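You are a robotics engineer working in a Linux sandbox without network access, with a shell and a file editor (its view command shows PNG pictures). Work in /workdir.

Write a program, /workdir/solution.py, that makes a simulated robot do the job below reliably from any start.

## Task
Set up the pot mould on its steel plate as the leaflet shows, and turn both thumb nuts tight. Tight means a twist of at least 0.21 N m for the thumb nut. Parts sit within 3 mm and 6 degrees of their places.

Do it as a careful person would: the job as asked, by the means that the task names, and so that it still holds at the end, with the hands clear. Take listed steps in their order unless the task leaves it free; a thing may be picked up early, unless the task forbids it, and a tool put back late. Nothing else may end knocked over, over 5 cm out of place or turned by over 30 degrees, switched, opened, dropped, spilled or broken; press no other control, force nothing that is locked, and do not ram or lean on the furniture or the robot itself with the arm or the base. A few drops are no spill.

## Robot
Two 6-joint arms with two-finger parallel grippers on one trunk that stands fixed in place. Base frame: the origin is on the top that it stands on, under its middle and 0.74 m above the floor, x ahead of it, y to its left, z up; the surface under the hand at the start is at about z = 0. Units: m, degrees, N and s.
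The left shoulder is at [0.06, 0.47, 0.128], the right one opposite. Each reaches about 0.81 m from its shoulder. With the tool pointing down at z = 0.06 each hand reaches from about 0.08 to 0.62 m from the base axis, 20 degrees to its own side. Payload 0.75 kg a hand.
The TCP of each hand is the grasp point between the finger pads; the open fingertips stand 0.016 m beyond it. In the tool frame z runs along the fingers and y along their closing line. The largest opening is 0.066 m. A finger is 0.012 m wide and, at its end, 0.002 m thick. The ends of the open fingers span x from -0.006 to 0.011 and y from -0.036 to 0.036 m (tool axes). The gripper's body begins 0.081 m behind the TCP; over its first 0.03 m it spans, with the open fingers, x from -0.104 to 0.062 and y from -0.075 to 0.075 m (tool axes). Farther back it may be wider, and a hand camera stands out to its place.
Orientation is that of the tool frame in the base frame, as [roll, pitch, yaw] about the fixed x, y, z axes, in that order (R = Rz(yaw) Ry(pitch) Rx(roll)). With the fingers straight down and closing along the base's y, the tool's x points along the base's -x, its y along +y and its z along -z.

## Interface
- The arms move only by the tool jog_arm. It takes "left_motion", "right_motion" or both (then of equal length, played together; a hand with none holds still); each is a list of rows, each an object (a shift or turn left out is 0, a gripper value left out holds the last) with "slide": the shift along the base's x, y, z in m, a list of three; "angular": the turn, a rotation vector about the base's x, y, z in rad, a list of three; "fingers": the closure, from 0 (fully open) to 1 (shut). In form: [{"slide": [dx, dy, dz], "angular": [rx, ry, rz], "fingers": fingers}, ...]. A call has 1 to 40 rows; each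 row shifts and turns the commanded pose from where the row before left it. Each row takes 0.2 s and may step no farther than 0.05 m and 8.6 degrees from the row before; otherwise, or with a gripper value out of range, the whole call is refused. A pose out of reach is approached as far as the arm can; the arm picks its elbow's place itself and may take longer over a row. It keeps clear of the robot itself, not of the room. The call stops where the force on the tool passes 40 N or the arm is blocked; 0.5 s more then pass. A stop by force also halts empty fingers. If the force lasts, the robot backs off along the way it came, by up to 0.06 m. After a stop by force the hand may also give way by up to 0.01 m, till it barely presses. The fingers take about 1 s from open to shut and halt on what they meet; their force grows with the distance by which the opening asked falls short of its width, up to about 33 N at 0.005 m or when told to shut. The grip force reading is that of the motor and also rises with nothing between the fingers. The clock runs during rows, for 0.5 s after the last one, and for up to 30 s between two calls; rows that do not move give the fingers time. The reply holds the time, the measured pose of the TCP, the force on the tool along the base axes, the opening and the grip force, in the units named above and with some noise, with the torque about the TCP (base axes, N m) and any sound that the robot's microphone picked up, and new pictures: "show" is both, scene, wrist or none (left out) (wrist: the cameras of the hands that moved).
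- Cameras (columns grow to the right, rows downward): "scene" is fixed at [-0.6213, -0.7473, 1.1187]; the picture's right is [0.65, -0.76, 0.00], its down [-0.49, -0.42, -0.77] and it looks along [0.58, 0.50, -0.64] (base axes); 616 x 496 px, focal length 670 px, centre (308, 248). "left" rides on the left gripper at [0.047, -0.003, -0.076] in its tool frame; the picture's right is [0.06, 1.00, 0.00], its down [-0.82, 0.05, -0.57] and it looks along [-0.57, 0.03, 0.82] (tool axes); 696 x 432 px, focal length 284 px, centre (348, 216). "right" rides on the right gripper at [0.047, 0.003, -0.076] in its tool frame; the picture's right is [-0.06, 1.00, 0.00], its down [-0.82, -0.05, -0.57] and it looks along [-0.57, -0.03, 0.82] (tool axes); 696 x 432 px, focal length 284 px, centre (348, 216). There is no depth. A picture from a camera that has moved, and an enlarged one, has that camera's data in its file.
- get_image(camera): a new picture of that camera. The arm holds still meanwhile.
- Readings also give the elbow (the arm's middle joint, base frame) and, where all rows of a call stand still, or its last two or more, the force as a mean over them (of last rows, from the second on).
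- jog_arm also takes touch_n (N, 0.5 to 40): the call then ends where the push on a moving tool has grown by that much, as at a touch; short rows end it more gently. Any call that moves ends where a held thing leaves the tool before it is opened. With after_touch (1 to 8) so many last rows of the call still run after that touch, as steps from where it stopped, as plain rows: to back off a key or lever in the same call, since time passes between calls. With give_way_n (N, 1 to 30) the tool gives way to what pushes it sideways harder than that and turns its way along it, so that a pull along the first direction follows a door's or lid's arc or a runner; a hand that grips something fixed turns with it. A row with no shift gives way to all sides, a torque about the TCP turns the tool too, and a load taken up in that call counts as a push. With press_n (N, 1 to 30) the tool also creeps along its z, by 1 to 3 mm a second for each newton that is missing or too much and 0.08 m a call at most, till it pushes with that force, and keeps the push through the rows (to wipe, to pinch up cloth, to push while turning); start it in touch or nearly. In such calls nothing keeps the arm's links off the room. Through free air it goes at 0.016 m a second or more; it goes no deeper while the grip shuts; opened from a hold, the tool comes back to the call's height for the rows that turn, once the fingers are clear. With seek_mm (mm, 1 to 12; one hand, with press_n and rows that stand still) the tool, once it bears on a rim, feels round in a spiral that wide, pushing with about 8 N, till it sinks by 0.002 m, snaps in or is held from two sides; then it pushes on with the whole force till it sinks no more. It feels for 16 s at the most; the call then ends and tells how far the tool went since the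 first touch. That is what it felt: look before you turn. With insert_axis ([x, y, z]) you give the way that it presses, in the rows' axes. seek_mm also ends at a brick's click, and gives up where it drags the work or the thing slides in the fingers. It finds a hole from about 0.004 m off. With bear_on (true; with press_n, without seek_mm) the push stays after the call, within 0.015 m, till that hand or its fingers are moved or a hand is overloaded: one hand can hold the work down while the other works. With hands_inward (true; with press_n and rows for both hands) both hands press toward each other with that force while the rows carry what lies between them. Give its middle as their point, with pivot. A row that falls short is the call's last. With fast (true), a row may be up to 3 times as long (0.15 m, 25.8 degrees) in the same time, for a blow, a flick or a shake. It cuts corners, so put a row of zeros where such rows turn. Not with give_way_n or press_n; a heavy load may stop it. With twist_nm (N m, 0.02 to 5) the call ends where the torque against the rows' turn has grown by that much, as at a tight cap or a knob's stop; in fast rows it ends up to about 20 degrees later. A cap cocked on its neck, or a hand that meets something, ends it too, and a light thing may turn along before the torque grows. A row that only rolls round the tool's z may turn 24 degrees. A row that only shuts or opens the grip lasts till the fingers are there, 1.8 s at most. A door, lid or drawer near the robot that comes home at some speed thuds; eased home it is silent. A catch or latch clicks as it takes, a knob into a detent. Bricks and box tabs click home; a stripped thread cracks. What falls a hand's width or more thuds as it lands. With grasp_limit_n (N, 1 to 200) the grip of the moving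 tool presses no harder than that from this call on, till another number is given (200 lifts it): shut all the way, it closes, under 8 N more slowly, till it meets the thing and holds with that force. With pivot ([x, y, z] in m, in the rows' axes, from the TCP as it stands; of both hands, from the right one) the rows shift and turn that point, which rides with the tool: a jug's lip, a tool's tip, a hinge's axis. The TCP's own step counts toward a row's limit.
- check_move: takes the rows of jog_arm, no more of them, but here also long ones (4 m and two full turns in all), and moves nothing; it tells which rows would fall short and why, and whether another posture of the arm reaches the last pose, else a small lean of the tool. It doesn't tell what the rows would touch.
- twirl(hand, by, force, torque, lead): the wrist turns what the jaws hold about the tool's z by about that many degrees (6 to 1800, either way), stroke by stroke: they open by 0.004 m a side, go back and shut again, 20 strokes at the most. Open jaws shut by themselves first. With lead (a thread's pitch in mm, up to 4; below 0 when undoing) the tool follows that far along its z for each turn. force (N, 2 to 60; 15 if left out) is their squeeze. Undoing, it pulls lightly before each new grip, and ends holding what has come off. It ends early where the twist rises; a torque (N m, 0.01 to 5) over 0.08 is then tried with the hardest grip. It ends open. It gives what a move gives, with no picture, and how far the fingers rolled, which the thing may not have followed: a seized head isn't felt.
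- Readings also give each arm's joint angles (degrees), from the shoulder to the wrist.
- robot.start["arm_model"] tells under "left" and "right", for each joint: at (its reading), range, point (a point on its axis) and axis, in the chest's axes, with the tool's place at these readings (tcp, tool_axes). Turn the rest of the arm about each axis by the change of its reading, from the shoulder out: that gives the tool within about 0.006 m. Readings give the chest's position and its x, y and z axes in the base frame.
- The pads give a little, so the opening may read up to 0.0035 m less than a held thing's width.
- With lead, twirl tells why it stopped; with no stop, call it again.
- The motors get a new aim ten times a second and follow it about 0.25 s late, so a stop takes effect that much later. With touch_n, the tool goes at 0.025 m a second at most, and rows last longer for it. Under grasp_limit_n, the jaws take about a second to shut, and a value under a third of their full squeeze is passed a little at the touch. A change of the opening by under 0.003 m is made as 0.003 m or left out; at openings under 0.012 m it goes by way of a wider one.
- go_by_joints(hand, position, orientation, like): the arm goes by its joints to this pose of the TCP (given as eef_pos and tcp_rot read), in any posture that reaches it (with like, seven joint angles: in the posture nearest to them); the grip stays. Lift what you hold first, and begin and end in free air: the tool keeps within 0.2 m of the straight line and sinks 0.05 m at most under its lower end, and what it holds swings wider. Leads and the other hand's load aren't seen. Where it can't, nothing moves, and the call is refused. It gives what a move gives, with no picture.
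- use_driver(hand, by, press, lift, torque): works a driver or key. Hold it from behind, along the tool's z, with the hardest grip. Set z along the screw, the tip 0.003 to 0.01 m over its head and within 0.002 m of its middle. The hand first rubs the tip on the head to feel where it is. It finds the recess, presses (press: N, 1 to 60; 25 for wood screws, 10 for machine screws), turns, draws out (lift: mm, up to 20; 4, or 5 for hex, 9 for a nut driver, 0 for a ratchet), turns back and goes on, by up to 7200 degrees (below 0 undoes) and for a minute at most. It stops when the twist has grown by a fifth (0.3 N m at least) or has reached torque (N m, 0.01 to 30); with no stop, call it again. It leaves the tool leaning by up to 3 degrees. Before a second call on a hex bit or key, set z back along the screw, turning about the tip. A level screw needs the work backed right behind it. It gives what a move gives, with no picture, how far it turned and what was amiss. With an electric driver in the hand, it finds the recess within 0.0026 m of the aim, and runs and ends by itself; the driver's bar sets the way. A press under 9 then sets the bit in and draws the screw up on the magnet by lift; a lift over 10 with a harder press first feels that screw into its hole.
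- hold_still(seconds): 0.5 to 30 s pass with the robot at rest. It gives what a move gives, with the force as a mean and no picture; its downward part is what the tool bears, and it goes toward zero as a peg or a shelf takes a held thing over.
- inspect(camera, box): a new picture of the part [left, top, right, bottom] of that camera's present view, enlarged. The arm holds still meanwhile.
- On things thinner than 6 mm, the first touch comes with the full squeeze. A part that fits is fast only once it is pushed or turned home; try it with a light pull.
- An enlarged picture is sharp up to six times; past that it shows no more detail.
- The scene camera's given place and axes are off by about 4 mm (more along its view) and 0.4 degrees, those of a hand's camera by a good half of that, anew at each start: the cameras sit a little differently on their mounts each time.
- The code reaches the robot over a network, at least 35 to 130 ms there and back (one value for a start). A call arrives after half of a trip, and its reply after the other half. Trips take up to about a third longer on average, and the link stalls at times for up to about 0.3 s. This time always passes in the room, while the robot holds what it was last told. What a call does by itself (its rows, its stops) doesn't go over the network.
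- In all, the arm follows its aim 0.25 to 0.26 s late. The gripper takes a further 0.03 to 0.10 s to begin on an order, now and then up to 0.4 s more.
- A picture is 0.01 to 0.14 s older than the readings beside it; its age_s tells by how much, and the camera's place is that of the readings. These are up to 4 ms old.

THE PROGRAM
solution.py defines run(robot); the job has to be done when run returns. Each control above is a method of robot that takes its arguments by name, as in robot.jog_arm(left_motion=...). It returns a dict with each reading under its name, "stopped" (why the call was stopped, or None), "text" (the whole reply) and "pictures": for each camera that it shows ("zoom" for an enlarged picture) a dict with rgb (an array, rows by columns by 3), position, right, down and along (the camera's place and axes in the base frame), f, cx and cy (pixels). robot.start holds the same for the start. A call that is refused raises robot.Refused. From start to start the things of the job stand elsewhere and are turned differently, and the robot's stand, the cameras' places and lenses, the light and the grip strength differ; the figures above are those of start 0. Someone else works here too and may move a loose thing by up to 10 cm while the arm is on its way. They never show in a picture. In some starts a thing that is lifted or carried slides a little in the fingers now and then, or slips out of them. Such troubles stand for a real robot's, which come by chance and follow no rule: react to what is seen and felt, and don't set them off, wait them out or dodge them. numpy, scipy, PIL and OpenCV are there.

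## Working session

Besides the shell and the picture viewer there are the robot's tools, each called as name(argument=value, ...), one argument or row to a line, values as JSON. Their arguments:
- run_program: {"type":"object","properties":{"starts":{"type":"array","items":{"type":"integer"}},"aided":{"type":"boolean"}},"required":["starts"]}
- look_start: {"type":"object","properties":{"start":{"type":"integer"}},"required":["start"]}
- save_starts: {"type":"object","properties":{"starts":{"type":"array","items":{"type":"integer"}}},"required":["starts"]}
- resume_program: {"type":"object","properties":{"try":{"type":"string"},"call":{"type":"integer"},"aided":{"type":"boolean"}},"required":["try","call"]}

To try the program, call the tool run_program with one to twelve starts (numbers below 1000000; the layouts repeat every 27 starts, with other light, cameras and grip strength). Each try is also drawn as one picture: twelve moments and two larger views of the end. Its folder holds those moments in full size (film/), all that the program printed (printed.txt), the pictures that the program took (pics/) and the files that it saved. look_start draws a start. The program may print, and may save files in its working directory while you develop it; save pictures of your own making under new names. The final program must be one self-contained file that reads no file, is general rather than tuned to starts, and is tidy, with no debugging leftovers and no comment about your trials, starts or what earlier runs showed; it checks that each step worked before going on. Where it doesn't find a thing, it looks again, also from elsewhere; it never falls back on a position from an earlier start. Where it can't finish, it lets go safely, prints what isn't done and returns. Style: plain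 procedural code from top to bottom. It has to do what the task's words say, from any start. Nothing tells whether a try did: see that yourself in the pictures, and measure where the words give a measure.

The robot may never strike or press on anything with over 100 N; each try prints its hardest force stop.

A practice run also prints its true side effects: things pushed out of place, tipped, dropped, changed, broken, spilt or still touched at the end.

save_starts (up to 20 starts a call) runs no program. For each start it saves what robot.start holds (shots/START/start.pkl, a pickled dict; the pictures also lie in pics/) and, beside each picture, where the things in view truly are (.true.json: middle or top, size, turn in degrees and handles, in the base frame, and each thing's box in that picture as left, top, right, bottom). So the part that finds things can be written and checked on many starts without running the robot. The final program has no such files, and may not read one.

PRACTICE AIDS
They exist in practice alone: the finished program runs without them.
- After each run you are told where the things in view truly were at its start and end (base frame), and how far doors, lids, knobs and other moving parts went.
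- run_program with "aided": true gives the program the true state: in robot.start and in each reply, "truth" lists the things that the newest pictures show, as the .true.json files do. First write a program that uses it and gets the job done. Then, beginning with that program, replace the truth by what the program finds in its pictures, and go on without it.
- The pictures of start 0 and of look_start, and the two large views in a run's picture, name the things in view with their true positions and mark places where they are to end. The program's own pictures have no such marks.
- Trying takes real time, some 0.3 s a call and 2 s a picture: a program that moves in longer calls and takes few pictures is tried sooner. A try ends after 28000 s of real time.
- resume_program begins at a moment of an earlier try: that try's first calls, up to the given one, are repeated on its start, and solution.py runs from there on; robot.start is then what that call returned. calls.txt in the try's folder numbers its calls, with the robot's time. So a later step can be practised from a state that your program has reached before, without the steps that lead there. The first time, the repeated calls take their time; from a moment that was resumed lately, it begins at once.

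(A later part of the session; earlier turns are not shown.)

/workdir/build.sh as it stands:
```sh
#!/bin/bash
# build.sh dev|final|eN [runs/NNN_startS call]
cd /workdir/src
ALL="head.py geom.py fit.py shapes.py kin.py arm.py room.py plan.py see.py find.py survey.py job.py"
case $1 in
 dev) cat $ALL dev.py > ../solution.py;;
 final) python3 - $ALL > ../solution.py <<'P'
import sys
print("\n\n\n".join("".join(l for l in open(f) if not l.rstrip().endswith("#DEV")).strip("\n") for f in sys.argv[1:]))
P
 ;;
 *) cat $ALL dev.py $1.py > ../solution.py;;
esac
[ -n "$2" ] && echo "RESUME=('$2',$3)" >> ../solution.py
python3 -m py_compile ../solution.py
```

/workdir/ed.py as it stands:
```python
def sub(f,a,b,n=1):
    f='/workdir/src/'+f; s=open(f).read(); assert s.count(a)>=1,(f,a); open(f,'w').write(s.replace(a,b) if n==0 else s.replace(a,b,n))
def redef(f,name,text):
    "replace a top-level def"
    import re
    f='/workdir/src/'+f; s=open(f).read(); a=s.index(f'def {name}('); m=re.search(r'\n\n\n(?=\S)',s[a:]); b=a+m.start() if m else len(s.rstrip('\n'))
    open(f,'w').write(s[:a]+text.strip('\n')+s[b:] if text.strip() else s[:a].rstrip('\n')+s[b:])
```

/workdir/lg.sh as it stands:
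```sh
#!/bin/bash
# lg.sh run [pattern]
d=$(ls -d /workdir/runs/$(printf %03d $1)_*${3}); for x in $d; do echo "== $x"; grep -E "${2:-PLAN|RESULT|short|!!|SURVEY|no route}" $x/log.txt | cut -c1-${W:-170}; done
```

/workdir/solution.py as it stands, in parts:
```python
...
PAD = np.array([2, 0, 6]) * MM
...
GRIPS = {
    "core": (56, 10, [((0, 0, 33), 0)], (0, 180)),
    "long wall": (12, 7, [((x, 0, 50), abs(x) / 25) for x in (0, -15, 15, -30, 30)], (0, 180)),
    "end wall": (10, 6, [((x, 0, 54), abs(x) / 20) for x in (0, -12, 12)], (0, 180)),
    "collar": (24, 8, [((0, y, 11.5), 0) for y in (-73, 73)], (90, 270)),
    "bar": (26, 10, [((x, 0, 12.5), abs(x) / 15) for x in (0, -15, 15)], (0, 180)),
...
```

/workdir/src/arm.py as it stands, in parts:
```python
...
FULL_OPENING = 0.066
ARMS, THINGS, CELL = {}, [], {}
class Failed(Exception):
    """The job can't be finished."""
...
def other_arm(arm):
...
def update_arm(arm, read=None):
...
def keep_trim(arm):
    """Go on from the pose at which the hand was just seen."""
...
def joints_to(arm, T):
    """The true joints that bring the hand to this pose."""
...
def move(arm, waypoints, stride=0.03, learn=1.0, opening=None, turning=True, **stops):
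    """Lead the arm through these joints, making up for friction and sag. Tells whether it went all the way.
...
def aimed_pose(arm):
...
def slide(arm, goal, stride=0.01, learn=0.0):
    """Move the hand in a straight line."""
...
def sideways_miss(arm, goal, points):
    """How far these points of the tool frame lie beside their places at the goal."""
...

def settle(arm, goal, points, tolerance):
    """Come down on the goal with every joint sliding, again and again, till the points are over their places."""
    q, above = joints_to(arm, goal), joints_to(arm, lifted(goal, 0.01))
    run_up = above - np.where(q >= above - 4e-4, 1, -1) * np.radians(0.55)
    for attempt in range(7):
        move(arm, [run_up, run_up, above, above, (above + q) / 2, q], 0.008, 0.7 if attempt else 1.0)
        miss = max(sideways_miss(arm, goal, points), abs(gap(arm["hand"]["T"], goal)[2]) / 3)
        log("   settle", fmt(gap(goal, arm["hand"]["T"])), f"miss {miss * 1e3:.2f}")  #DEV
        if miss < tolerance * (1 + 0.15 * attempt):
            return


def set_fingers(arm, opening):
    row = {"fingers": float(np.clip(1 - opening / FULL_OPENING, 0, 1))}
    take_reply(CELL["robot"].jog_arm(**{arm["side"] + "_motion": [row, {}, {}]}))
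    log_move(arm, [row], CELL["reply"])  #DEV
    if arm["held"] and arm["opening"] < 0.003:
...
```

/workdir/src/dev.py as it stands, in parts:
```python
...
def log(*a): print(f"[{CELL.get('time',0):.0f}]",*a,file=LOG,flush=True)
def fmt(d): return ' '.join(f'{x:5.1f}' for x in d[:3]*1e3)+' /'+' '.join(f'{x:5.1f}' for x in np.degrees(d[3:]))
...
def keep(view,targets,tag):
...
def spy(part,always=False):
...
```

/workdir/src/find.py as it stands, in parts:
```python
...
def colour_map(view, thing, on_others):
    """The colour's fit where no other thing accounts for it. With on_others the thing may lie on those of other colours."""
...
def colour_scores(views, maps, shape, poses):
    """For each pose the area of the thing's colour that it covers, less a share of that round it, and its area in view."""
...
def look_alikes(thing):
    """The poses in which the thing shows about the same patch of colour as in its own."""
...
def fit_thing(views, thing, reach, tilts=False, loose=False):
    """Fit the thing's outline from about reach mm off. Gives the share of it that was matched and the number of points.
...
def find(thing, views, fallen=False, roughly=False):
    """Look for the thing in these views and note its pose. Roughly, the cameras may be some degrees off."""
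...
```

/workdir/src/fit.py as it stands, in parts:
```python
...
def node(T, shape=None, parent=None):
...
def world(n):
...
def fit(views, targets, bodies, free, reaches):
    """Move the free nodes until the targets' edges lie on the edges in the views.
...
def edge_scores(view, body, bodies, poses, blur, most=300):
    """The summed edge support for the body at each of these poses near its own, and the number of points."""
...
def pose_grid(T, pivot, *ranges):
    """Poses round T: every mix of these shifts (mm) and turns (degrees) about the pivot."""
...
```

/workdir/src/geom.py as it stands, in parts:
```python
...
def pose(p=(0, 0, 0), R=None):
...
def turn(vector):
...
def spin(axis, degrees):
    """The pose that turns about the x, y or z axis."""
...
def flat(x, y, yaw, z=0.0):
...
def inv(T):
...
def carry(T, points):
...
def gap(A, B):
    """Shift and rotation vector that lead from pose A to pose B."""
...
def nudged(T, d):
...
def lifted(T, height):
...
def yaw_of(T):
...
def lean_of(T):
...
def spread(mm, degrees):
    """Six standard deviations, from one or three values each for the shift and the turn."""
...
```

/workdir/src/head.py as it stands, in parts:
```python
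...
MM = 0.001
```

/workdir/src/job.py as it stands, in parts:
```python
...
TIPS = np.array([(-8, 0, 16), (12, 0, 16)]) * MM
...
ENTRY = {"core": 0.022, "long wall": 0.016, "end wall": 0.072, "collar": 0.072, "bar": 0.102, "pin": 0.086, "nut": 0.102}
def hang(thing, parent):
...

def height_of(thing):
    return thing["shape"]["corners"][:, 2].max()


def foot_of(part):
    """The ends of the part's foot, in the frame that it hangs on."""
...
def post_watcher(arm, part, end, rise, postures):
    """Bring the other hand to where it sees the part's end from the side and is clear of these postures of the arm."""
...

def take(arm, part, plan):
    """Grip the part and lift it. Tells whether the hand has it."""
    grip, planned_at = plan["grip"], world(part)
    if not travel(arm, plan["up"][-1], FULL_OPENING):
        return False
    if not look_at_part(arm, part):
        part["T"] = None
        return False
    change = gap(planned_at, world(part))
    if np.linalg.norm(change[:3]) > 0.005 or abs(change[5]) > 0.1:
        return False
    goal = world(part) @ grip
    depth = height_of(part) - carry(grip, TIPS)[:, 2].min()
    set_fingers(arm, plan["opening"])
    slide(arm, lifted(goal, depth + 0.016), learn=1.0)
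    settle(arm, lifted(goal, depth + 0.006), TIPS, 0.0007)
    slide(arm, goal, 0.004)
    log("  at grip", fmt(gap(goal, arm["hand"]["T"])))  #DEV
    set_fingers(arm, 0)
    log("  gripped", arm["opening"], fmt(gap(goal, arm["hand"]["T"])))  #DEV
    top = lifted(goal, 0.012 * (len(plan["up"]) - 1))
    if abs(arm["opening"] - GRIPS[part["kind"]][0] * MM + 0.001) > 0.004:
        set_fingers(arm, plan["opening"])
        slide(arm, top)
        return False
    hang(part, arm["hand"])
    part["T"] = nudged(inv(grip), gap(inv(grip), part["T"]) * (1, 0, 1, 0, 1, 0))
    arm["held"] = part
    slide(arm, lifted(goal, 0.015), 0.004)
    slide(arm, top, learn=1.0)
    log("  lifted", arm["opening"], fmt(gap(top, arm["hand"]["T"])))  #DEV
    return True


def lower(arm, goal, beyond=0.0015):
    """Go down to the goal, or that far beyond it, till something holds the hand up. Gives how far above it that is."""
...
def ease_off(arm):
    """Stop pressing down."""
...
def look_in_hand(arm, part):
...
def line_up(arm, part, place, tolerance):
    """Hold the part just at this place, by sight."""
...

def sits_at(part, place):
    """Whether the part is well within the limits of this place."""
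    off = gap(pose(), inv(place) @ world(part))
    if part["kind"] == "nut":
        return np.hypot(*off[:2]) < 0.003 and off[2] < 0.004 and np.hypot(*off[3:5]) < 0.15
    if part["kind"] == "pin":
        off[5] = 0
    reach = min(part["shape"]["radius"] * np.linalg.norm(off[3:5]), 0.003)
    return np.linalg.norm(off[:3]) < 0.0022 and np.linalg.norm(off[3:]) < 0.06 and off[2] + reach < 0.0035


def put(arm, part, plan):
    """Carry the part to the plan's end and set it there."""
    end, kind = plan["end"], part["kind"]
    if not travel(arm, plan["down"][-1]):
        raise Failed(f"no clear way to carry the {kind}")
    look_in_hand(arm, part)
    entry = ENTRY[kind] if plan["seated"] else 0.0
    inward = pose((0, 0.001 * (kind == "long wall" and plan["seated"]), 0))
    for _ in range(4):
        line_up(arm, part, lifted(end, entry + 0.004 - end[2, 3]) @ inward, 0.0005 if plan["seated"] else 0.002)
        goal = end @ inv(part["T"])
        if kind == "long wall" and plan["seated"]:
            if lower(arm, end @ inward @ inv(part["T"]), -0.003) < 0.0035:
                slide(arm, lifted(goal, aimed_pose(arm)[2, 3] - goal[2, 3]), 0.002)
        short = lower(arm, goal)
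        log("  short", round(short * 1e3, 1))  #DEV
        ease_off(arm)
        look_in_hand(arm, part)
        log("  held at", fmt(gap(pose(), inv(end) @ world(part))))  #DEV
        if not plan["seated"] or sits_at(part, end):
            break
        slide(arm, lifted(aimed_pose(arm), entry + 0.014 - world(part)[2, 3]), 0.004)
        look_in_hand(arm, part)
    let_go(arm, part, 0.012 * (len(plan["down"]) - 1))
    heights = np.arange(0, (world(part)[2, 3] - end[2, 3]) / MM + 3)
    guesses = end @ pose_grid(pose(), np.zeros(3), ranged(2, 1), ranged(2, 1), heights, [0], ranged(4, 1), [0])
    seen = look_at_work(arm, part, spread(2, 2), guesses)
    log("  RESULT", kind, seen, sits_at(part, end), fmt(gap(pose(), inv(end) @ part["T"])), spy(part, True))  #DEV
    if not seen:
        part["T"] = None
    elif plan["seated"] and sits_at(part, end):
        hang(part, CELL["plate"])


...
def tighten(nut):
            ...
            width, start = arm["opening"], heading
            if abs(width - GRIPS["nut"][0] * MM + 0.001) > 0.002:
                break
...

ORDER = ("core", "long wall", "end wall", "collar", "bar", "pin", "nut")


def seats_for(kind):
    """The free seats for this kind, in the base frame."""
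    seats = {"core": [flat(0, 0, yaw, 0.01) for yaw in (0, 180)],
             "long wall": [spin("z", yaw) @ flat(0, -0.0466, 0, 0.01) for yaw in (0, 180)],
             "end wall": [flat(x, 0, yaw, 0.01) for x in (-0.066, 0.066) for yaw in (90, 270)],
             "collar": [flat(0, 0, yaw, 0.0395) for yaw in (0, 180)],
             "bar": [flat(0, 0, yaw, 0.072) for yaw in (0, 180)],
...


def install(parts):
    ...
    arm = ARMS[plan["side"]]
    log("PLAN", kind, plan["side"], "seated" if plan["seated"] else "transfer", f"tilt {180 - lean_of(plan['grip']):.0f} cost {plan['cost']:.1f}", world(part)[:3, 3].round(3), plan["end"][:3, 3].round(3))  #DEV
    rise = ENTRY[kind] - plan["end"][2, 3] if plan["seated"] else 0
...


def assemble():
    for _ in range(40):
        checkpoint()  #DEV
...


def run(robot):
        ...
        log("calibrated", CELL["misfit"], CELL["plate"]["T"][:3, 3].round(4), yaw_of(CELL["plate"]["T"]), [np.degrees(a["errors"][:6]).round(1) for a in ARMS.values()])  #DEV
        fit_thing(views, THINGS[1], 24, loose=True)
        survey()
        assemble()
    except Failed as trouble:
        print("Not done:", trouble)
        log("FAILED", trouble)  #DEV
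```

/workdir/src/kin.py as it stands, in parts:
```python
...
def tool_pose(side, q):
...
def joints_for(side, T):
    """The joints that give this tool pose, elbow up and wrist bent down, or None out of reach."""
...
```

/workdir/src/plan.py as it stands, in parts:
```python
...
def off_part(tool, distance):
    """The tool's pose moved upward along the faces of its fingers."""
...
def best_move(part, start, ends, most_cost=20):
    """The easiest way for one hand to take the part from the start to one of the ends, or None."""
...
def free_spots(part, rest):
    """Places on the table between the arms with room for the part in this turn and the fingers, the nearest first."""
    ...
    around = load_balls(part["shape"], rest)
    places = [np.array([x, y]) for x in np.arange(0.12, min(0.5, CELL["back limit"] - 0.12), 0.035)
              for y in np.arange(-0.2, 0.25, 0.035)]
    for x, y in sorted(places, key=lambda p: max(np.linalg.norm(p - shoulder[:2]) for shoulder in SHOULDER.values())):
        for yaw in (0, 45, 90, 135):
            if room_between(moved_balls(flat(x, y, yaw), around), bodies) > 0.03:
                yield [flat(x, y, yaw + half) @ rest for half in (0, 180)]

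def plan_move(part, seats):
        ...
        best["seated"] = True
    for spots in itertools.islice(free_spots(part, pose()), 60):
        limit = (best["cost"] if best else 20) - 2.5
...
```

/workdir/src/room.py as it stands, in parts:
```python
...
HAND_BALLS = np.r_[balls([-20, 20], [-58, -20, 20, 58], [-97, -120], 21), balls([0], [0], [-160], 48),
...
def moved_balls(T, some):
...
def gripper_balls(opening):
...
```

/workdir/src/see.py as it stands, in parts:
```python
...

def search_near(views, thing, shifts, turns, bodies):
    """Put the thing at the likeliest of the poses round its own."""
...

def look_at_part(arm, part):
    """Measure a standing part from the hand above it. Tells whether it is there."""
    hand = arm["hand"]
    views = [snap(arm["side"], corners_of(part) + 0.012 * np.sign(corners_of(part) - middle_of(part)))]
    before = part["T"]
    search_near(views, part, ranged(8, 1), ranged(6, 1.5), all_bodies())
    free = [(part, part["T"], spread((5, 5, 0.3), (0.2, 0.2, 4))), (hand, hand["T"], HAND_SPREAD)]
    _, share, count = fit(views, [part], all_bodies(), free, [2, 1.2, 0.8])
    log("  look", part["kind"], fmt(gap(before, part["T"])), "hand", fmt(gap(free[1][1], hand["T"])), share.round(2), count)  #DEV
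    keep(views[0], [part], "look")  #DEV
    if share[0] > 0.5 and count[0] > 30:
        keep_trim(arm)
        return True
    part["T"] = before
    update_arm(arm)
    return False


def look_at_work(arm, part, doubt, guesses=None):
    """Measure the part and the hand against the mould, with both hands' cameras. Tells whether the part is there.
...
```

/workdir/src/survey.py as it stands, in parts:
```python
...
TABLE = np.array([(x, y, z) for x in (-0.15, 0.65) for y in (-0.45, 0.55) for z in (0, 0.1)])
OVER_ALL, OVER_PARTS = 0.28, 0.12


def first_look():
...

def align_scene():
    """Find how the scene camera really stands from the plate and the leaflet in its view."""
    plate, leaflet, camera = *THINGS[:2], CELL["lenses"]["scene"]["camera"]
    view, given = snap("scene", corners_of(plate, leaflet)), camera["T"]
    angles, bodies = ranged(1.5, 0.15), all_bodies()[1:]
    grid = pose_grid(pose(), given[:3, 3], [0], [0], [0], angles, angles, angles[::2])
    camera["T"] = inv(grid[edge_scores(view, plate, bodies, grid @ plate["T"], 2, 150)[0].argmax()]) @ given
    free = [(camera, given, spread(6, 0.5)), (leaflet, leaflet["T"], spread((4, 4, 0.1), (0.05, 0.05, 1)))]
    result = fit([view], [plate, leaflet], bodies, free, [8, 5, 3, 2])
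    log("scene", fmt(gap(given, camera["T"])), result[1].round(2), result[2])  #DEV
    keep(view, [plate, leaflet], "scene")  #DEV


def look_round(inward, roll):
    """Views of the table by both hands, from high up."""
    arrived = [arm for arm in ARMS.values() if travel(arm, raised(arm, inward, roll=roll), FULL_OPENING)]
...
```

```bash
cd /workdir && cat > t22.py <<'E'
from t10 import *
setup(6)
core=[t for t in THINGS if t['kind']=='core'][0]
g=GRIPS['core'][76]; print(g['cost'],carry(g['T'],PAD))
print('hand',room_between(moved_balls(g['T'],HAND_BALLS),[node(pose(),core['shape'])]))
for h in np.arange(0,.19,.012):
    q=reachable('left',lifted(core['T']@g['T'],h)); 
    if q is None: print(h,np.degrees(joints_for('left',lifted(core['T']@g['T'],h))).round()); continue
    gr=gripper_balls(.066); loaded=np.r_[gr,load_balls(core['shape'],inv(g['T']))]
    print(round(h,3),np.degrees(q).round(),round(room_at('left',q,gr,standing(core))*1e3),round(room_at('left',q,loaded,standing(core))*1e3),round(1e3*room_between(moved_balls(tool_pose('left',q),gr),[core])))
sp=list(itertools.islice(free_spots(core,pose()),60)); print(len(sp),[s[0][:2,3].round(2).tolist() for s in sp[::4]])
print([best_move(core,core['T'],s) is not None for s in sp])
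E
python3 t22.py | head -50
```

```text
4.967272727272728 [0.038 0.    0.033]
hand 0.05
0.0 [-52.  51.  56.   3.  28.  -4.] 21 0 5
0.012 [-52.  50.  56.   3.  29.  -3.] 23 23 5
0.024 [-52.  49.  55.   2.  31.  -3.] 28 28 5
0.036 [-52.  49.  54.   2.  32.  -3.] 33 33 10
0.048 [-52.  48.  53.   2.  34.  -3.] 39 39 22
0.06 [-52.  47.  52.   2.  36.  -3.] 39 39 34
0.072 [-52.  47.  51.   2.  38.  -3.] 39 39 46
0.084 [-52.  46.  49.   2.  40.  -3.] 45 45 50
0.096 [-52.  46.  47.   2.  42.  -3.] 47 47 50
0.108 [-52.  46.  45.   2.  44.  -3.] 47 47 50
0.12 [-52.  46.  43.   2.  46.  -2.] 47 47 50
0.132 [-52.  46.  40.   2.  49.  -2.]
0.14400000000000002 [-52.  47.  37.   2.  51.  -2.]
0.156 [-52.  47.  33.   2.  54.  -2.]
0.168 [-52.  49.  29.   1.  58.  -2.]
0.18 [-52.  51.  22.   1.  62.  -2.]
6 [[0.12, -0.02], [0.47, -0.1]]
[False, False, False, False, False, False]
```

```bash
cd /workdir && python3 - <<'E'
from ed import *
sub('plan.py','''np.arange(0.12, min(0.5, CELL["back limit"] - 0.12), 0.035)
              for y in np.arange(-0.2, 0.25, 0.035)]''','''np.arange(0.09, min(0.55, CELL["back limit"] - 0.1), 0.03)
              for y in np.arange(-0.33, 0.34, 0.03)]''')
sub('plan.py','bodies) > 0.03:','bodies) > 0.02:')
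sub('plan.py','pose()), 60)','pose()), 60 if best else 400)')
E
python3 t10.py 6 12 20 22 2
```

```text
6 4s co~:l45/7.7@38 co:r0/0.0 lo:l10/0.3 lo:l20/1.0 en:l0/0.2 en~:l0/2.9 en:r10/0.3 co:r0/0.4 ba:r0/0.1 pi:l10/0.2 pi:l20/1.0 nu:l0/0.0 nu:l36/3.0
12 17s co:r0/0.2 lo~:l0/2.6 lo:r0/0.1 lo:l28/4.7@68 en:r20/0.8 en~:l0/3.1 en:r10/0.5 co:r0/0.4 ba:r20/1.1 pi:r10/0.4 pi~:l0/2.6 pi:r0/0.0 nu:r0/0.0 nu:r28/1.3
20 69s co:r10/0.3 lo:r20/1.3 lo~:l0/3.0 lo:r0/0.5 en~:l0/2.9 en:r10/0.3 en~:l0/5.7 en:r36/2.9 co:r0/0.3 ba:r10/0.8 pi~:l0/3.1 pi:r10/0.5 pi~:l10/3.6 pi:r20/1.0 nu:r10/0.2 nu:r36/2.4
22 5s co:r0/0.1 lo:l10/0.3 lo~:l28/3.9 lo:l0/0.0 en:l0/0.2 en~:l10/2.9 en:r0/0.1 co:r0/0.3 ba:r0/0.0 pi:l0/0.1 pi:l10/0.6 nu:l0/0.0 nu:r10/0.2
2 6s co:r0/0.1 lo:l10/0.4 lo:r36/4.6@30 en:l10/0.2 en:l28/1.9 co:r0/0.4 ba:l20/3.1@46 pi:l10/0.7 pi:l28/1.8 nu:l0/0.1 nu:r10/0.3
```

```bash
cd /workdir && python3 - <<'E'
from ed import *
sub('plan.py','''    for spots in itertools.islice(free_spots(part, pose()), 60 if best else 400):
        limit = (best["cost"] if best else 20) - 2.5
        if limit < 1:
''','''    for count, spots in enumerate(free_spots(part, pose())):
        limit = (best["cost"] if best else 20) - 2.5
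        if limit < 1 or count > (60 if best else 400):
''')
redef('arm.py','settle','''
def settle(arm, goal, points, tolerance):
    """Come down on the goal with every joint sliding, again and again, till the points are over their places.

    Tells whether the arm could move freely."""
    q, above = joints_to(arm, goal), joints_to(arm, lifted(goal, 0.01))
    run_up = above - np.where(q >= above - 4e-4, 1, -1) * np.radians(0.55)
    for attempt in range(7):
        if not move(arm, [run_up, run_up, above, above, (above + q) / 2, q], 0.008, 0.7 if attempt else 1.0):
            return False
        miss = max(sideways_miss(arm, goal, points), abs(gap(arm["hand"]["T"], goal)[2]) / 3)
        log("   settle", fmt(gap(goal, arm["hand"]["T"])), f"miss {miss * 1e3:.2f}")  #DEV
        if miss < tolerance * (1 + 0.15 * attempt):
            break
    return True
''')
redef('see.py','search_near','''
def search_near(views, thing, shifts, turns, bodies, lengthwise=None):
    """Put the thing at the likeliest of the poses round its own, level with it."""
    T = world(thing)
    frame = flat(*middle_of(thing)[:2], yaw_of(T))
    shifts_along = shifts if lengthwise is None else lengthwise
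    grid = frame @ pose_grid(pose(), np.zeros(3), shifts_along, shifts, [0], [0], [0], turns) @ inv(frame) @ T
    best = grid[sum(edge_scores(view, thing, bodies, grid, 2, 150)[0] for view in views).argmax()]
    thing["T"] = thing["T"] @ inv(T) @ best
''')
redef('see.py','look_at_part','''
def look_at_part(arm, part):
    """Measure a part on the table from the hand above it. Tells whether it is there."""
    hand, before, bodies, results = arm["hand"], part["T"], all_bodies(), []
    views = [snap(arm["side"], corners_of(part) + 0.02 * np.sign(corners_of(part) - middle_of(part)))]
    read, doubt = hand["T"], spread((5, 5, 0.3), (0.2, 0.2, 4))
    for part["T"] in look_alikes(part):
        hand["T"] = read
        search_near(views, part, ranged(12, 1), ranged(6, 1.5), bodies, ranged(12 + 120 * part["shape"]["radius"], 1.5))
        _, share, count = fit(views, [part], bodies, [(part, part["T"], doubt), (hand, read, HAND_SPREAD)], [2, 1.2, 0.8])
        results.append((share[0] * (count[0] > 30), part["T"], hand["T"]))
    share, part["T"], hand["T"] = max(results, key=lambda result: result[0])
    log("  look", part["kind"], fmt(gap(before, part["T"])), "hand", fmt(gap(read, hand["T"])), np.round([r[0] for r in results], 2), count)  #DEV
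    keep(views[0], [part], "look")  #DEV
    if share > 0.55:
        keep_trim(arm)
    update_arm(arm)
    return share > 0.55
''')
redef('survey.py','align_scene','''
def align_scene():
    """Find how the scene camera really stands from the plate and the leaflet in its view."""
    plate, leaflet, camera = *THINGS[:2], CELL["lenses"]["scene"]["camera"]
    view, given, place = snap("scene", corners_of(plate, leaflet)), camera["T"], leaflet["T"]
    angles, bodies = ranged(1.2, 0.15), all_bodies()[1:]
    grid = pose_grid(pose(), given[:3, 3], [0], [0], [0], angles, angles, angles[::2])
    camera["T"] = inv(grid[edge_scores(view, plate, bodies, grid @ plate["T"], 2, 150)[0].argmax()]) @ given
    free = [(camera, given, spread(6, 0.5)), (leaflet, place, spread((4, 4, 0.1), (0.05, 0.05, 1)))]
    _, share, count = fit([view], [plate, leaflet], bodies, free, [8, 5, 3, 2])
    log("scene", fmt(gap(given, camera["T"])), share.round(2), count)  #DEV
    keep(view, [plate, leaflet], "scene")  #DEV
    if share[0] < 0.65 or count[0] < 100:
        camera["T"], leaflet["T"] = given, place
''')
s=open('src/survey.py').read()
s=s.replace('OVER_ALL, OVER_PARTS = 0.28, 0.12\n','''OVER_ALL, OVER_PARTS = 0.28, 0.12
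LOOKOUTS = ((45, 90), (45, -90), (45, 0), (10, 0), (85, 0), (80, 90), (15, -90), (105, -60), (60, 45))
''')
s+='''

def survey(least=1):
    """Find the things whose places aren't known, from at least so many lookouts and from more if it takes them."""
    CELL["floor"], views = OVER_PARTS, []
    for count, (inward, roll) in enumerate(LOOKOUTS, 1):
        views += look_round(inward, roll)
        if count == 1 and least > 1:
            align_scene()
        if count % 3 == 1:
            views.append(snapshot(snap("scene", TABLE)))
        for thing in THINGS if count >= least else ():
            if thing["T"] is None and find(thing, views):
                log("SURVEY", count, thing["kind"], fmt(gap(pose(), thing["T"])))  #DEV
        if all(thing["T"] is not None for thing in THINGS):
            CELL["floor"] = 0.0
            return
    raise Failed("not found: " + ", ".join(thing["kind"] for thing in THINGS if thing["T"] is None))


def all_in_place(arm):
    """Whether the loose things in the hand's view still stand where they did. The places of others are forgotten."""
    view, shifts = snapshot(snap(arm["side"])), ranged(16, 4)
    for thing in standing(*THINGS[:2])[1:]:
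        if thing["parent"] is None:
            poses = pose_grid(thing["T"], np.zeros(3), shifts, shifts, [0], [0], [0], [0])
            scores, areas = colour_scores([view], [colour_map(view, thing, True)], thing["shape"], poses)
            if areas.min() > 0 and (scores / areas).max() < -0.4:
                log("MOVED", thing["kind"], (scores / areas).max(), areas.mean() * 1e4)  #DEV
                keep(view, [thing], "moved")  #DEV
                thing["T"] = None
    return all(thing["T"] is not None for thing in THINGS)
'''
open('src/survey.py','w').write(s)

redef('job.py','take','''
def take(arm, part, plan):
    """Grip the part and lift it. Tells whether the hand has it."""
    grip, planned_at = plan["T"], world(part)
    reach(arm, plan["up"][-1], FULL_OPENING)
    if not look_at_part(arm, part):
        part["T"] = None
    if not all_in_place(arm):
        return False
    change = gap(planned_at, world(part))
    if np.linalg.norm(change[:3]) > 0.006 or np.linalg.norm(change[3:]) > 0.1:
        return False
    goal = world(part) @ grip
    depth = min(corners_of(part)[:, 2].max() - carry(goal, TIPS)[:, 2].min(), 0.012 * len(plan["up"]) - 0.03)
    top = off_part(goal, 0.012 * (len(plan["up"]) - 1))
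    set_fingers(arm, plan["opening"])
    there = (slide(arm, off_part(goal, depth + 0.016), learn=1.0) and settle(arm, off_part(goal, depth + 0.006), TIPS, 0.0007)
             and slide(arm, goal, 0.004))
    log("  at grip", there, fmt(gap(goal, arm["hand"]["T"])))  #DEV
    if there:
        set_fingers(arm, 0)
    log("  gripped", arm["opening"], fmt(gap(goal, arm["hand"]["T"])))  #DEV
    if not there or abs(arm["opening"] - plan["width"] + 0.001) > 0.004:
        part["barred"] = part.get("barred", []) + [(arm["side"], plan["number"])]
        set_fingers(arm, plan["opening"])
        slide(arm, top)
        return False
    hang(part, arm["hand"])
    part["T"] = nudged(inv(grip), gap(inv(grip), part["T"]) * (1, 0, 1, 0, 1, 0))
    arm["held"] = part
    slide(arm, off_part(goal, 0.015), 0.004)
    slide(arm, top, learn=1.0)
    log("  lifted", arm["opening"], fmt(gap(top, arm["hand"]["T"])))  #DEV
    return True
''')
redef('job.py','let_go','''
def let_go(arm, part, opening, rise):
    hang(part, None)
    arm["held"] = None
    start = ease_off(arm)
    set_fingers(arm, opening)
    slide(arm, lifted(start, 0.03), 0.004)
    slide(arm, lifted(start, rise), learn=1.0)
''')
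redef('job.py','sits_at','''
def sits_at(part, place):
    """Whether the part has gone all the way down to this place."""
    off = inv(place) @ world(part)
    aside = np.linalg.norm((carry(off, part["shape"]["middle"]) - part["shape"]["middle"])[:2])
    if part["kind"] == "nut":
        return aside < 0.003 and off[2, 3] < 0.004 and lean_of(off) < 9
    corners = part["shape"]["corners"]
    return aside < 0.0025 and (carry(off, corners) - corners)[:, 2].max() < 0.0026 and lean_of(off) < 4
''')
redef('job.py','put','''
def put(arm, part, plan):
    """Carry the part to the plan's end and set it there."""
    end, kind, posted = plan["end"], part["kind"], other_arm(arm)["aim"]
    rise = ENTRY[kind] - end[2, 3] if plan["seated"] else 0.0
    reach(arm, plan["down"][-1])
    if other_arm(arm)["aim"] is not posted:
        post_watcher(arm, part, end, rise, [plan["down"][0]])
    look_in_hand(arm, part)
    for _ in range(4):
        line_up(arm, part, lifted(end, rise + 0.004), 0.0005 if plan["seated"] else 0.002)
        short = lower(arm, end @ inv(part["T"]))
        log("  short", round(short * 1e3, 1))  #DEV
        ease_off(arm)
        look_in_hand(arm, part)
        log("  held at", fmt(gap(pose(), inv(end) @ world(part))))  #DEV
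        if not plan["seated"] or sits_at(part, end):
            break
        slide(arm, lifted(aimed_pose(arm), end[2, 3] + rise + 0.014 - world(part)[2, 3]), 0.004)
        look_in_hand(arm, part)
    let_go(arm, part, plan["free"], 0.012 * (len(plan["down"]) - 1))
    heights = np.arange(0, max(world(part)[2, 3] - end[2, 3], 0) / MM + 3)
    guesses = pose_grid(end, end[:3, 3], ranged(2, 1), ranged(2, 1), heights, [0], [0], ranged(3, 1.5))
    seen = look_at_work(arm, part, spread(2, 2), guesses)
    log("  RESULT", kind, seen, sits_at(part, end), fmt(gap(pose(), inv(end) @ part["T"])), spy(part, True))  #DEV
    if not seen:
        part["T"] = None
    elif sits_at(part, end) or not plan["seated"]:
        if kind != "nut" or not plan["seated"]:
            part["T"] = levelled(part, end)
        hang(part, CELL["plate"] if plan["seated"] else None)
''')
sub('job.py','def put(arm','''def levelled(part, place):
    """The part's pose with the height and lean of this place."""
    middle = part["shape"]["middle"]
    T = pose(carry(part["T"], middle), turn((0, 0, gap(place, part["T"])[5])) @ place[:3, :3]) @ pose(-middle)
    return lifted(T, place[2, 3] - T[2, 3])


def put(arm''')
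sub('job.py','''def height_of(thing):
    return thing["shape"]["corners"][:, 2].max()


''','')
redef('job.py','seats_for','''
def seated(kind):
    return [thing for thing in THINGS if thing["kind"] == kind and thing["parent"] is CELL["plate"]]


def groove_seats():
    """The end walls' places between the grooves of the long walls, as these stand."""
    grooves = np.array([sorted(carry(wall["T"], [(-0.066, 0.004, 0.0), (0.066, 0.004, 0.0)]).tolist())
                        for wall in seated("long wall")])
    return [flat(*(a + b)[:2] / 2, np.degrees(np.arctan2(*(b - a)[1::-1])) + yaw, 0.01)
            for a, b in zip(*grooves) for yaw in (0, 180)]


def seats_for(kind):
    """The free seats for this kind, in the base frame."""
    seats = groove_seats() if kind == "end wall" else SEATS[kind]
    return [CELL["plate"]["T"] @ seat for seat in seats
            if all(np.linalg.norm(gap(seat, thing["T"])[:2]) > 0.02 for thing in seated(kind))]
''')
sub('job.py','''"bar", "pin", "nut")

''','''"bar", "pin", "nut")
SEATS = {"core": [flat(0, 0, yaw, 0.01) for yaw in (0, 180)],
         "long wall": [spin("z", yaw) @ flat(0, -0.0462, 0, 0.01) for yaw in (0, 180)],
         "collar": [flat(0, 0, yaw, 0.0395) for yaw in (0, 180)],
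         "bar": [flat(0, 0, yaw, 0.072) for yaw in (0, 180)],
         "pin": [flat(x, 0, yaw, 0.0435) for x in (-0.026, 0.026) for yaw in range(0, 360, 30)],
         "nut": [flat(x, 0, yaw, 0.094) for x in (-0.108, 0.108) for yaw in range(0, 360, 45)]}

''')
sub('job.py',"plan['grip']","plan['T']")
sub('job.py','range(40)','range(70)')
sub('job.py','''        fit_thing(views, THINGS[1], 24, loose=True)
        survey()
''','''        fit_thing(views, THINGS[1], 24, loose=True)
        CELL["back limit"] = corners_of(THINGS[1])[:, 0].max()
        del views
        survey(3)
''')
sub('job.py','GRIPS["nut"][0] * MM','GRIPS["nut"][0]["width"]')
sub('plan.py','''    for count, spots in enumerate(free_spots(part, pose())):
''','''    for count, spots in enumerate(free_spots(part, pose())):
        if part["kind"] in ("pin", "nut"):
            if count % 4:
                continue
            spots = [spots[0] @ spin("z", yaw) for yaw in range(0, 360, 45)]
''')
E
grep -n "height_of\|GRIPS\[" src/*.py | grep -v "^src/e"; ./build.sh dev
```

```text
src/job.py:235:            if abs(width - GRIPS["nut"][0]["width"] + 0.001) > 0.002:
src/plan.py:79:    for side, (number, grip) in itertools.product(ARMS, enumerate(GRIPS[part["kind"]])):
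src/plan.py:96:            grip = GRIPS[part["kind"]][number]
```

run_program(
  starts=[30,31,34,36,38,40],
  aided=true,
)

```text
start 30: the program ran to its end; ended at 234 s after 107 calls; force stops 0; side effects: none; picture: runs/023_start30/film.png
truly, at the start (base frame, m): mould plate middle [0.275, 0.006, 0.051], turned -86.0 degrees; mould core middle [0.074, -0.18, 0.023], turned 0.0 degrees; long wall middle [0.408, 0.211, 0.031], turned 85.0 degrees; end wall middle [0.167, 0.278, 0.031], turned -111.0 degrees; long wall middle [0.108, 0.214, 0.031], turned -99.0 degrees; end wall middle [0.306, 0.223, 0.031], turned -102.0 degrees; collar middle [0.321, -0.247, 0.006], turned -179.0 degrees; clamp bar middle [0.131, -0.006, 0.007], turned -79.0 degrees; drain pin middle [0.226, 0.279, 0.03], turned -133.0 degrees; drain pin middle [0.189, 0.193, 0.03], turned 173.0 degrees; thumb nut middle [0.441, -0.027, 0.009], turned 12.0 degrees; thumb nut middle [0.356, 0.262, 0.009], turned 75.0 degrees; leaflet middle [0.547, 0.297, 0.133], turned -89.0 degrees; pin holder middle [0.368, 0.355, 0.011], turned -90.0 degrees
truly, at the end (base frame, m): mould plate middle [0.275, 0.006, 0.051], turned -86.0 degrees; mould core middle [0.275, 0.006, 0.033], turned -86.0 degrees; long wall middle [0.408, 0.211, 0.031], turned 85.0 degrees; end wall middle [0.167, 0.278, 0.031], turned -111.0 degrees; long wall middle [0.108, 0.214, 0.031], turned -99.0 degrees; end wall middle [0.306, 0.223, 0.031], turned -102.0 degrees; collar middle [0.321, -0.247, 0.006], turned -179.0 degrees; clamp bar middle [0.131, -0.006, 0.007], turned -79.0 degrees; drain pin middle [0.226, 0.279, 0.03], turned -133.0 degrees; drain pin middle [0.189, 0.193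, 0.03], turned 173.0 degrees; thumb nut middle [0.441, -0.027, 0.009], turned 12.0 degrees; thumb nut middle [0.356, 0.262, 0.009], turned 75.0 degrees; leaflet middle [0.547, 0.297, 0.133], turned -89.0 degrees; pin holder middle [0.368, 0.355, 0.011], turned -90.0 degrees
Not done: no hand can bring the long wall to its seat

start 31: the program ran to its end; ended at 271 s after 131 calls; force stops 0; side effects: none; picture: runs/023_start31/film.png
truly, at the start (base frame, m): mould plate middle [0.288, 0.0, 0.051], turned -90.0 degrees; mould core middle [0.102, -0.18, 0.023], turned -29.0 degrees; long wall middle [0.104, 0.218, 0.031], turned -8.0 degrees; end wall middle [0.202, 0.352, 0.031], turned -89.0 degrees; long wall middle [0.316, 0.332, 0.031], turned 90.0 degrees; end wall middle [0.282, 0.229, 0.031], turned -90.0 degrees; collar middle [0.332, -0.293, 0.006], turned -20.0 degrees; clamp bar middle [0.127, 0.044, 0.007], turned 90.0 degrees; drain pin middle [0.521, 0.051, 0.03], turned -82.0 degrees; drain pin middle [0.366, 0.254, 0.03], turned 51.0 degrees; thumb nut middle [0.443, 0.053, 0.009], turned 76.0 degrees; thumb nut middle [0.395, 0.181, 0.009], turned -176.0 degrees; pin holder middle [0.368, 0.355, 0.011], turned -90.0 degrees; leaflet middle [0.547, 0.304, 0.133], turned -89.0 degrees
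truly, at the end (base frame, m): mould plate middle [0.288, 0.0, 0.051], turned -90.0 degrees; mould core middle [0.288, 0.0, 0.033], turned -90.0 degrees; long wall middle [0.104, 0.218, 0.031], turned -8.0 degrees; end wall middle [0.202, 0.352, 0.031], turned -89.0 degrees; long wall middle [0.336, 0.0, 0.041], turned 90.0 degrees; end wall middle [0.282, 0.229, 0.031], turned -90.0 degrees; collar middle [0.332, -0.293, 0.006], turned -20.0 degrees; clamp bar middle [0.127, 0.044, 0.007], turned 90.0 degrees; drain pin middle [0.521, 0.051, 0.03], turned -82.0 degrees; drain pin middle [0.366, 0.254, 0.03], turned 51.0 degrees; thumb nut middle [0.443, 0.053, 0.009], turned 76.0 degrees; thumb nut middle [0.395, 0.181, 0.009], turned -176.0 degrees; leaflet middle [0.547, 0.304, 0.133], turned -89.0 degrees; pin holder middle [0.368, 0.355, 0.011], turned -90.0 degrees
Not done: no hand can bring the long wall to its seat

start 34: the program ran to its end; ended at 216 s after 104 calls; force stops 0; side effects: none; picture: runs/023_start34/film.png
truly, at the start (base frame, m): mould plate middle [0.326, -0.064, 0.051], turned -83.0 degrees; mould core middle [0.21, -0.37, 0.023], turned 111.0 degrees; long wall middle [0.133, 0.242, 0.031], turned -76.0 degrees; end wall middle [0.324, 0.332, 0.031], turned -92.0 degrees; long wall middle [0.269, 0.238, 0.031], turned 73.0 degrees; end wall middle [0.337, 0.195, 0.031], turned -79.0 degrees; collar middle [0.48, -0.358, 0.006], turned -121.0 degrees; clamp bar middle [0.151, -0.1, 0.007], turned 86.0 degrees; drain pin middle [0.365, 0.395, 0.03], turned 125.0 degrees; drain pin middle [0.396, 0.124, 0.03], turned -21.0 degrees; thumb nut middle [0.466, -0.052, 0.009], turned 98.0 degrees; thumb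 nut middle [0.262, 0.124, 0.009], turned -79.0 degrees; pin holder middle [0.418, 0.305, 0.011], turned -90.0 degrees; leaflet middle [0.597, 0.236, 0.133], turned -90.0 degrees
truly, at the end (base frame, m): mould plate middle [0.326, -0.064, 0.051], turned -83.0 degrees; mould core middle [0.326, -0.063, 0.033], turned 96.0 degrees; long wall middle [0.133, 0.242, 0.031], turned -76.0 degrees; end wall middle [0.324, 0.332, 0.031], turned -92.0 degrees; long wall middle [0.269, 0.238, 0.031], turned 73.0 degrees; end wall middle [0.337, 0.195, 0.031], turned -79.0 degrees; collar middle [0.48, -0.358, 0.006], turned -121.0 degrees; clamp bar middle [0.151, -0.1, 0.007], turned 86.0 degrees; drain pin middle [0.365, 0.395, 0.03], turned 125.0 degrees; drain pin middle [0.396, 0.124, 0.03], turned -21.0 degrees; thumb nut middle [0.466, -0.052, 0.009], turned 98.0 degrees; thumb nut middle [0.262, 0.124, 0.009], turned -79.0 degrees; pin holder middle [0.418, 0.305, 0.011], turned -90.0 degrees
Not done: no hand can bring the long wall to its seat

start 36: the program ran to its end; ended at 270 s after 129 calls; force stops 0; side effects: none; picture: runs/023_start36/film.png
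truly, at the start (base frame, m): mould plate middle [0.297, 0.0, 0.051], turned -90.0 degrees; mould core middle [0.02, -0.18, 0.023], turned 13.0 degrees; long wall middle [-0.005, 0.171, 0.031], turned 149.0 degrees; end wall middle [0.315, 0.28, 0.031], turned -78.0 degrees; long wall middle [0.214, 0.261, 0.031], turned -69.0 degrees; end wall middle [0.272, 0.224, 0.031], turned -92.0 degrees; collar middle [0.359, -0.27, 0.006], turned 16.0 degrees; clamp bar middle [0.157, 0.048, 0.007], turned 89.0 degrees; drain pin middle [0.365, 0.18, 0.03], turned -49.0 degrees; drain pin middle [0.135, 0.249, 0.03], turned -136.0 degrees; thumb nut middle [0.247, 0.437, 0.009], turned 42.0 degrees; thumb nut middle [0.452, -0.121, 0.009], turned -42.0 degrees; leaflet middle [0.51, 0.311, 0.133], turned -92.0 degrees; pin holder middle [0.368, 0.355, 0.011], turned -90.0 degrees
truly, at the end (base frame, m): mould plate middle [0.297, 0.0, 0.051], turned -90.0 degrees; mould core middle [0.297, 0.0, 0.033], turned -90.0 degrees; long wall middle [-0.005, 0.171, 0.031], turned 149.0 degrees; end wall middle [0.315, 0.28, 0.031], turned -78.0 degrees; long wall middle [0.25, -0.001, 0.041], turned -91.0 degrees; end wall middle [0.272, 0.224, 0.031], turned -92.0 degrees; collar middle [0.359, -0.27, 0.006], turned 16.0 degrees; clamp bar middle [0.157, 0.048, 0.007], turned 89.0 degrees; drain pin middle [0.365, 0.18, 0.03], turned -49.0 degrees; drain pin middle [0.135, 0.249, 0.03], turned -136.0 degrees; thumb nut middle [0.247, 0.437, 0.009], turned 42.0 degrees; thumb nut middle [0.452, -0.121, 0.009], turned -42.0 degrees; pin holder middle [0.368, 0.355, 0.011], turned -90.0 degrees
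Not done: no hand can bring the long wall to its seat

start 38: the program ran to its end; ended at 273 s after 138 calls; force stops 0; side effects: none; picture: runs/023_start38/film.png
truly, at the start (base frame, m): mould plate middle [0.277, 0.006, 0.051], turned -92.0 degrees; mould core middle [0.021, -0.242, 0.023], turned 112.0 degrees; long wall middle [0.049, 0.252, 0.031], turned 159.0 degrees; end wall middle [0.267, 0.332, 0.031], turned -105.0 degrees; long wall middle [0.193, 0.291, 0.031], turned -87.0 degrees; end wall middle [0.395, 0.103, 0.031], turned -87.0 degrees; collar middle [0.437, -0.304, 0.006], turned -173.0 degrees; clamp bar middle [0.146, -0.018, 0.007], turned -97.0 degrees; drain pin middle [0.264, 0.2, 0.03], turned 138.0 degrees; drain pin middle [0.443, -0.039, 0.03], turned 81.0 degrees; thumb nut middle [0.373, 0.206, 0.009], turned -10.0 degrees; thumb nut middle [0.494, -0.067, 0.009], turned -25.0 degrees; leaflet middle [0.541, 0.234, 0.133], turned -90.0 degrees; pin holder middle [0.368, 0.355, 0.011], turned -90.0 degrees
truly, at the end (base frame, m): mould plate middle [0.277, 0.006, 0.051], turned -92.0 degrees; mould core middle [0.277, 0.007, 0.033], turned 88.0 degrees; long wall middle [0.049, 0.252, 0.031], turned 159.0 degrees; end wall middle [0.267, 0.332, 0.031], turned -105.0 degrees; long wall middle [0.231, 0.007, 0.041], turned -92.0 degrees; end wall middle [0.395, 0.103, 0.031], turned -87.0 degrees; collar middle [0.437, -0.304, 0.006], turned -173.0 degrees; clamp bar middle [0.146, -0.018, 0.007], turned -97.0 degrees; drain pin middle [0.264, 0.2, 0.03], turned 138.0 degrees; drain pin middle [0.443, -0.039, 0.03], turned 81.0 degrees; thumb nut middle [0.373, 0.206, 0.009], turned -10.0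 degrees; thumb nut middle [0.494, -0.067, 0.009], turned -25.0 degrees; pin holder middle [0.368, 0.355, 0.011], turned -90.0 degrees; leaflet middle [0.541, 0.234, 0.133], turned -90.0 degrees
Not done: no hand can bring the long wall to its seat

start 40: the program ran to its end; ended at 113 s after 47 calls; force stops 0; side effects: none; picture: runs/023_start40/film.png
truly, at the start (base frame, m): mould plate middle [0.329, -0.051, 0.051], turned -92.0 degrees; mould core middle [0.011, -0.244, 0.023], turned -85.0 degrees; long wall middle [0.123, 0.24, 0.031], turned -45.0 degrees; end wall middle [0.303, 0.297, 0.031], turned -106.0 degrees; long wall middle [0.208, 0.227, 0.031], turned -91.0 degrees; end wall middle [0.269, 0.151, 0.031], turned -85.0 degrees; collar middle [0.321, -0.33, 0.006], turned 111.0 degrees; clamp bar middle [0.177, -0.053, 0.007], turned -99.0 degrees; drain pin middle [0.274, 0.391, 0.03], turned -106.0 degrees; drain pin middle [0.414, 0.181, 0.03], turned -48.0 degrees; thumb nut middle [0.38, 0.122, 0.009], turned 98.0 degrees; thumb nut middle [0.489, -0.069, 0.009], turned -110.0 degrees; pin holder middle [0.368, 0.305, 0.011], turned -90.0 degrees; leaflet middle [0.546, 0.306, 0.133], turned -90.0 degrees
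truly, at the end (base frame, m): mould plate middle [0.329, -0.051, 0.051], turned -92.0 degrees; mould core middle [0.011, -0.244, 0.023], turned -85.0 degrees; long wall middle [0.123, 0.24, 0.031], turned -45.0 degrees; end wall middle [0.303, 0.297, 0.031], turned -106.0 degrees; long wall middle [0.208, 0.227, 0.031], turned -91.0 degrees; end wall middle [0.269, 0.151, 0.031], turned -85.0 degrees; collar middle [0.321, -0.33, 0.006], turned 111.0 degrees; clamp bar middle [0.177, -0.053, 0.007], turned -99.0 degrees; drain pin middle [0.274, 0.391, 0.03], turned -106.0 degrees; drain pin middle [0.414, 0.181, 0.03], turned -48.0 degrees; thumb nut middle [0.38, 0.122, 0.009], turned 98.0 degrees; thumb nut middle [0.489, -0.069, 0.009], turned -110.0 degrees; pin holder middle [0.368, 0.305, 0.011], turned -90.0 degrees
Not done: no hand can bring the core to its seat
```

```bash
cd /workdir; W=175 ./lg.sh 23 "SURVEY|scene|PLAN|look |grip|!!|MOVED|RESULT|FAILED" start40; W=175 ./lg.sh 23 "PLAN|look |grip|!!|MOVED|RESULT|FAILED" start30;  W=175 ./lg.sh 23 "PLAN|look |grip|!!|MOVED|RESULT|FAILED" start31
```

```text
== /workdir/runs/023_start40
[74] scene -10.8   9.4 -10.0 /  0.8  -0.0  -0.7 [0.85 0.57] [258. 139.]
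[95] SURVEY 3 collar 314.1 -330.1   0.0 /  0.0   0.0 110.8
[95] SURVEY 3 core   4.2 -242.4  -0.0 /  0.0   0.0  93.9
[95] SURVEY 3 end wall 271.4 151.1  -0.0 /  0.0   0.0  93.3
[95] SURVEY 3 end wall 306.8 295.3   0.0 / -0.0   0.0 -106.9
[95] SURVEY 3 bar 168.9 -50.5  -0.0 /  0.0  -0.0 -100.5
[95] SURVEY 3 holder 367.7 304.3  -0.0 / -0.0  -0.0  89.2
[95] SURVEY 3 long wall 211.3 228.4   0.0 / -0.0   0.0 -91.5
[95] SURVEY 3 long wall 126.0 242.0   0.0 /  0.0   0.0 -45.7
[95] SURVEY 3 pin 415.2 176.7  -2.0 /  0.0   0.0 -92.0
[95] SURVEY 3 pin 276.1 392.1  -2.0 /  0.0   0.0 -88.8
[95] SURVEY 3 nut 490.2 -68.8  -6.0 /  0.0   0.0  69.0
[95] SURVEY 3 nut 380.5 118.8  -6.0 / -0.0   0.0 145.2
[95] PLAN core right seated tilt 0 cost 0.1 [ 0.004 -0.242 -0.   ] [ 0.324 -0.053  0.01 ]
[113]   look core   0.2   2.4  44.4 / 12.5 -179.5  -0.1 hand  -0.0   0.0  -1.8 / -0.1  -0.1  -0.0 [0.97 1.  ] [241.]
[113] FAILED no hand can bring the core to its seat
== /workdir/runs/023_start30
[96] PLAN core right seated tilt 0 cost 0.2 [ 0.071 -0.182 -0.   ] [0.271 0.006 0.01 ]
[113]   look core  -0.1   1.4  -0.0 /  0.0  -0.1   0.1 hand   0.0  -0.0   0.7 / -0.0   0.2  -0.0 [1. 1.] [164.]
[131]   at grip True  -0.5  -1.9   0.0 /  0.1  -0.1  -0.2
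[133]   gripped 0.0555  -1.0  -1.7  -0.2 /  0.0   0.1  -0.2
k25 k26 [202]   RESULT core True True  -0.1   0.1   0.1 /  0.1  -0.1   0.0 TRUE mould core [0.275, 0.006, 0.033] yaw -86.0 tilt 0 [0.01, 0.056]
[202] PLAN long wall left seated tilt 0 cost 0.0 [0.1   0.211 0.   ] [0.225 0.003 0.01 ]
[213]   look long wall   6.1   2.2  59.4 /-178.0  26.9  -0.5 hand   0.1  -0.0  -0.9 /  0.0   0.7  -0.0 [0.86 0.54 0.59 0.89] [224.]
[213] PLAN long wall left seated tilt 0 cost 0.1 [ 0.404  0.206 -0.   ] [0.225 0.003 0.01 ]
[223]   look long wall  -1.2   6.2   0.0 / -0.4   0.1 -179.7 hand  -0.0  -0.0  -0.7 / -0.2  -0.6  -0.0 [0.44 0.88 0.87 0.7 ] [211.]
[223] PLAN long wall left seated tilt 0 cost 0.2 [0.403 0.212 0.   ] [0.317 0.009 0.01 ]
[233]   look long wall   0.6  -1.1  59.4 /-179.3  15.2   1.6 hand  -0.1  -0.0  -0.9 / -0.2  -1.0   0.0 [0.86 0.4  0.7  0.86] [226.]
[233] FAILED no hand can bring the long wall to its seat
== /workdir/runs/023_start31
[98] PLAN core right seated tilt 0 cost 0.1 [ 0.104 -0.183 -0.   ] [ 0.292 -0.006  0.01 ]
[116]   look core  -0.7  -0.7  -0.0 /  0.0  -0.0  -0.1 hand   0.0  -0.0   0.1 / -0.0   0.1   0.0 [1. 1.] [168.]
[128]   at grip True  -0.4  -0.9  -0.4 / -0.3   0.2   0.4
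[129]   gripped 0.0554  -0.3  -1.2  -1.2 / -0.2   0.3  -0.0
k21 k22 [179]   RESULT core True True   0.2   0.0   0.0 / -0.2  -0.1   0.0 TRUE mould core [0.288, 0.0, 0.033] yaw -90.0 tilt 0 [0.01, 0.056]
[179] PLAN long wall left seated tilt 0 cost 0.2 [ 0.116  0.222 -0.   ] [ 0.246 -0.005  0.01 ]
[188]   look long wall  -1.4  -3.8  59.4 / 29.9 177.5   0.6 hand   0.1   0.1  -1.2 / -0.8   0.2  -0.0 [0.83 0.47 0.4  0.92] [225.]
[188] PLAN long wall left seated tilt 10 cost 0.3 [ 0.329  0.335 -0.   ] [ 0.338 -0.007  0.01 ]
[200]   look long wall  -2.1  -2.0   0.0 /  0.0   0.2  -0.4 hand   0.0   0.0  -0.8 /  0.0  -0.6   0.0 [0.9  0.59 0.74 0.88] [218.]
[213]   at grip True  -0.8   0.7   0.9 /  0.0  -0.1   0.2
[214]   gripped 0.0112  -1.1   0.5   0.0 /  0.1   0.1   0.2
k31 k32 [270]   RESULT long wall True True  -0.3   0.1   0.0 /  0.8  -0.2  -0.0 TRUE long wall [0.336, 0.0, 0.041] yaw 90.0 tilt 0 [0.01, 0.072]
[270] FAILED no hand can bring the long wall to its seat
```

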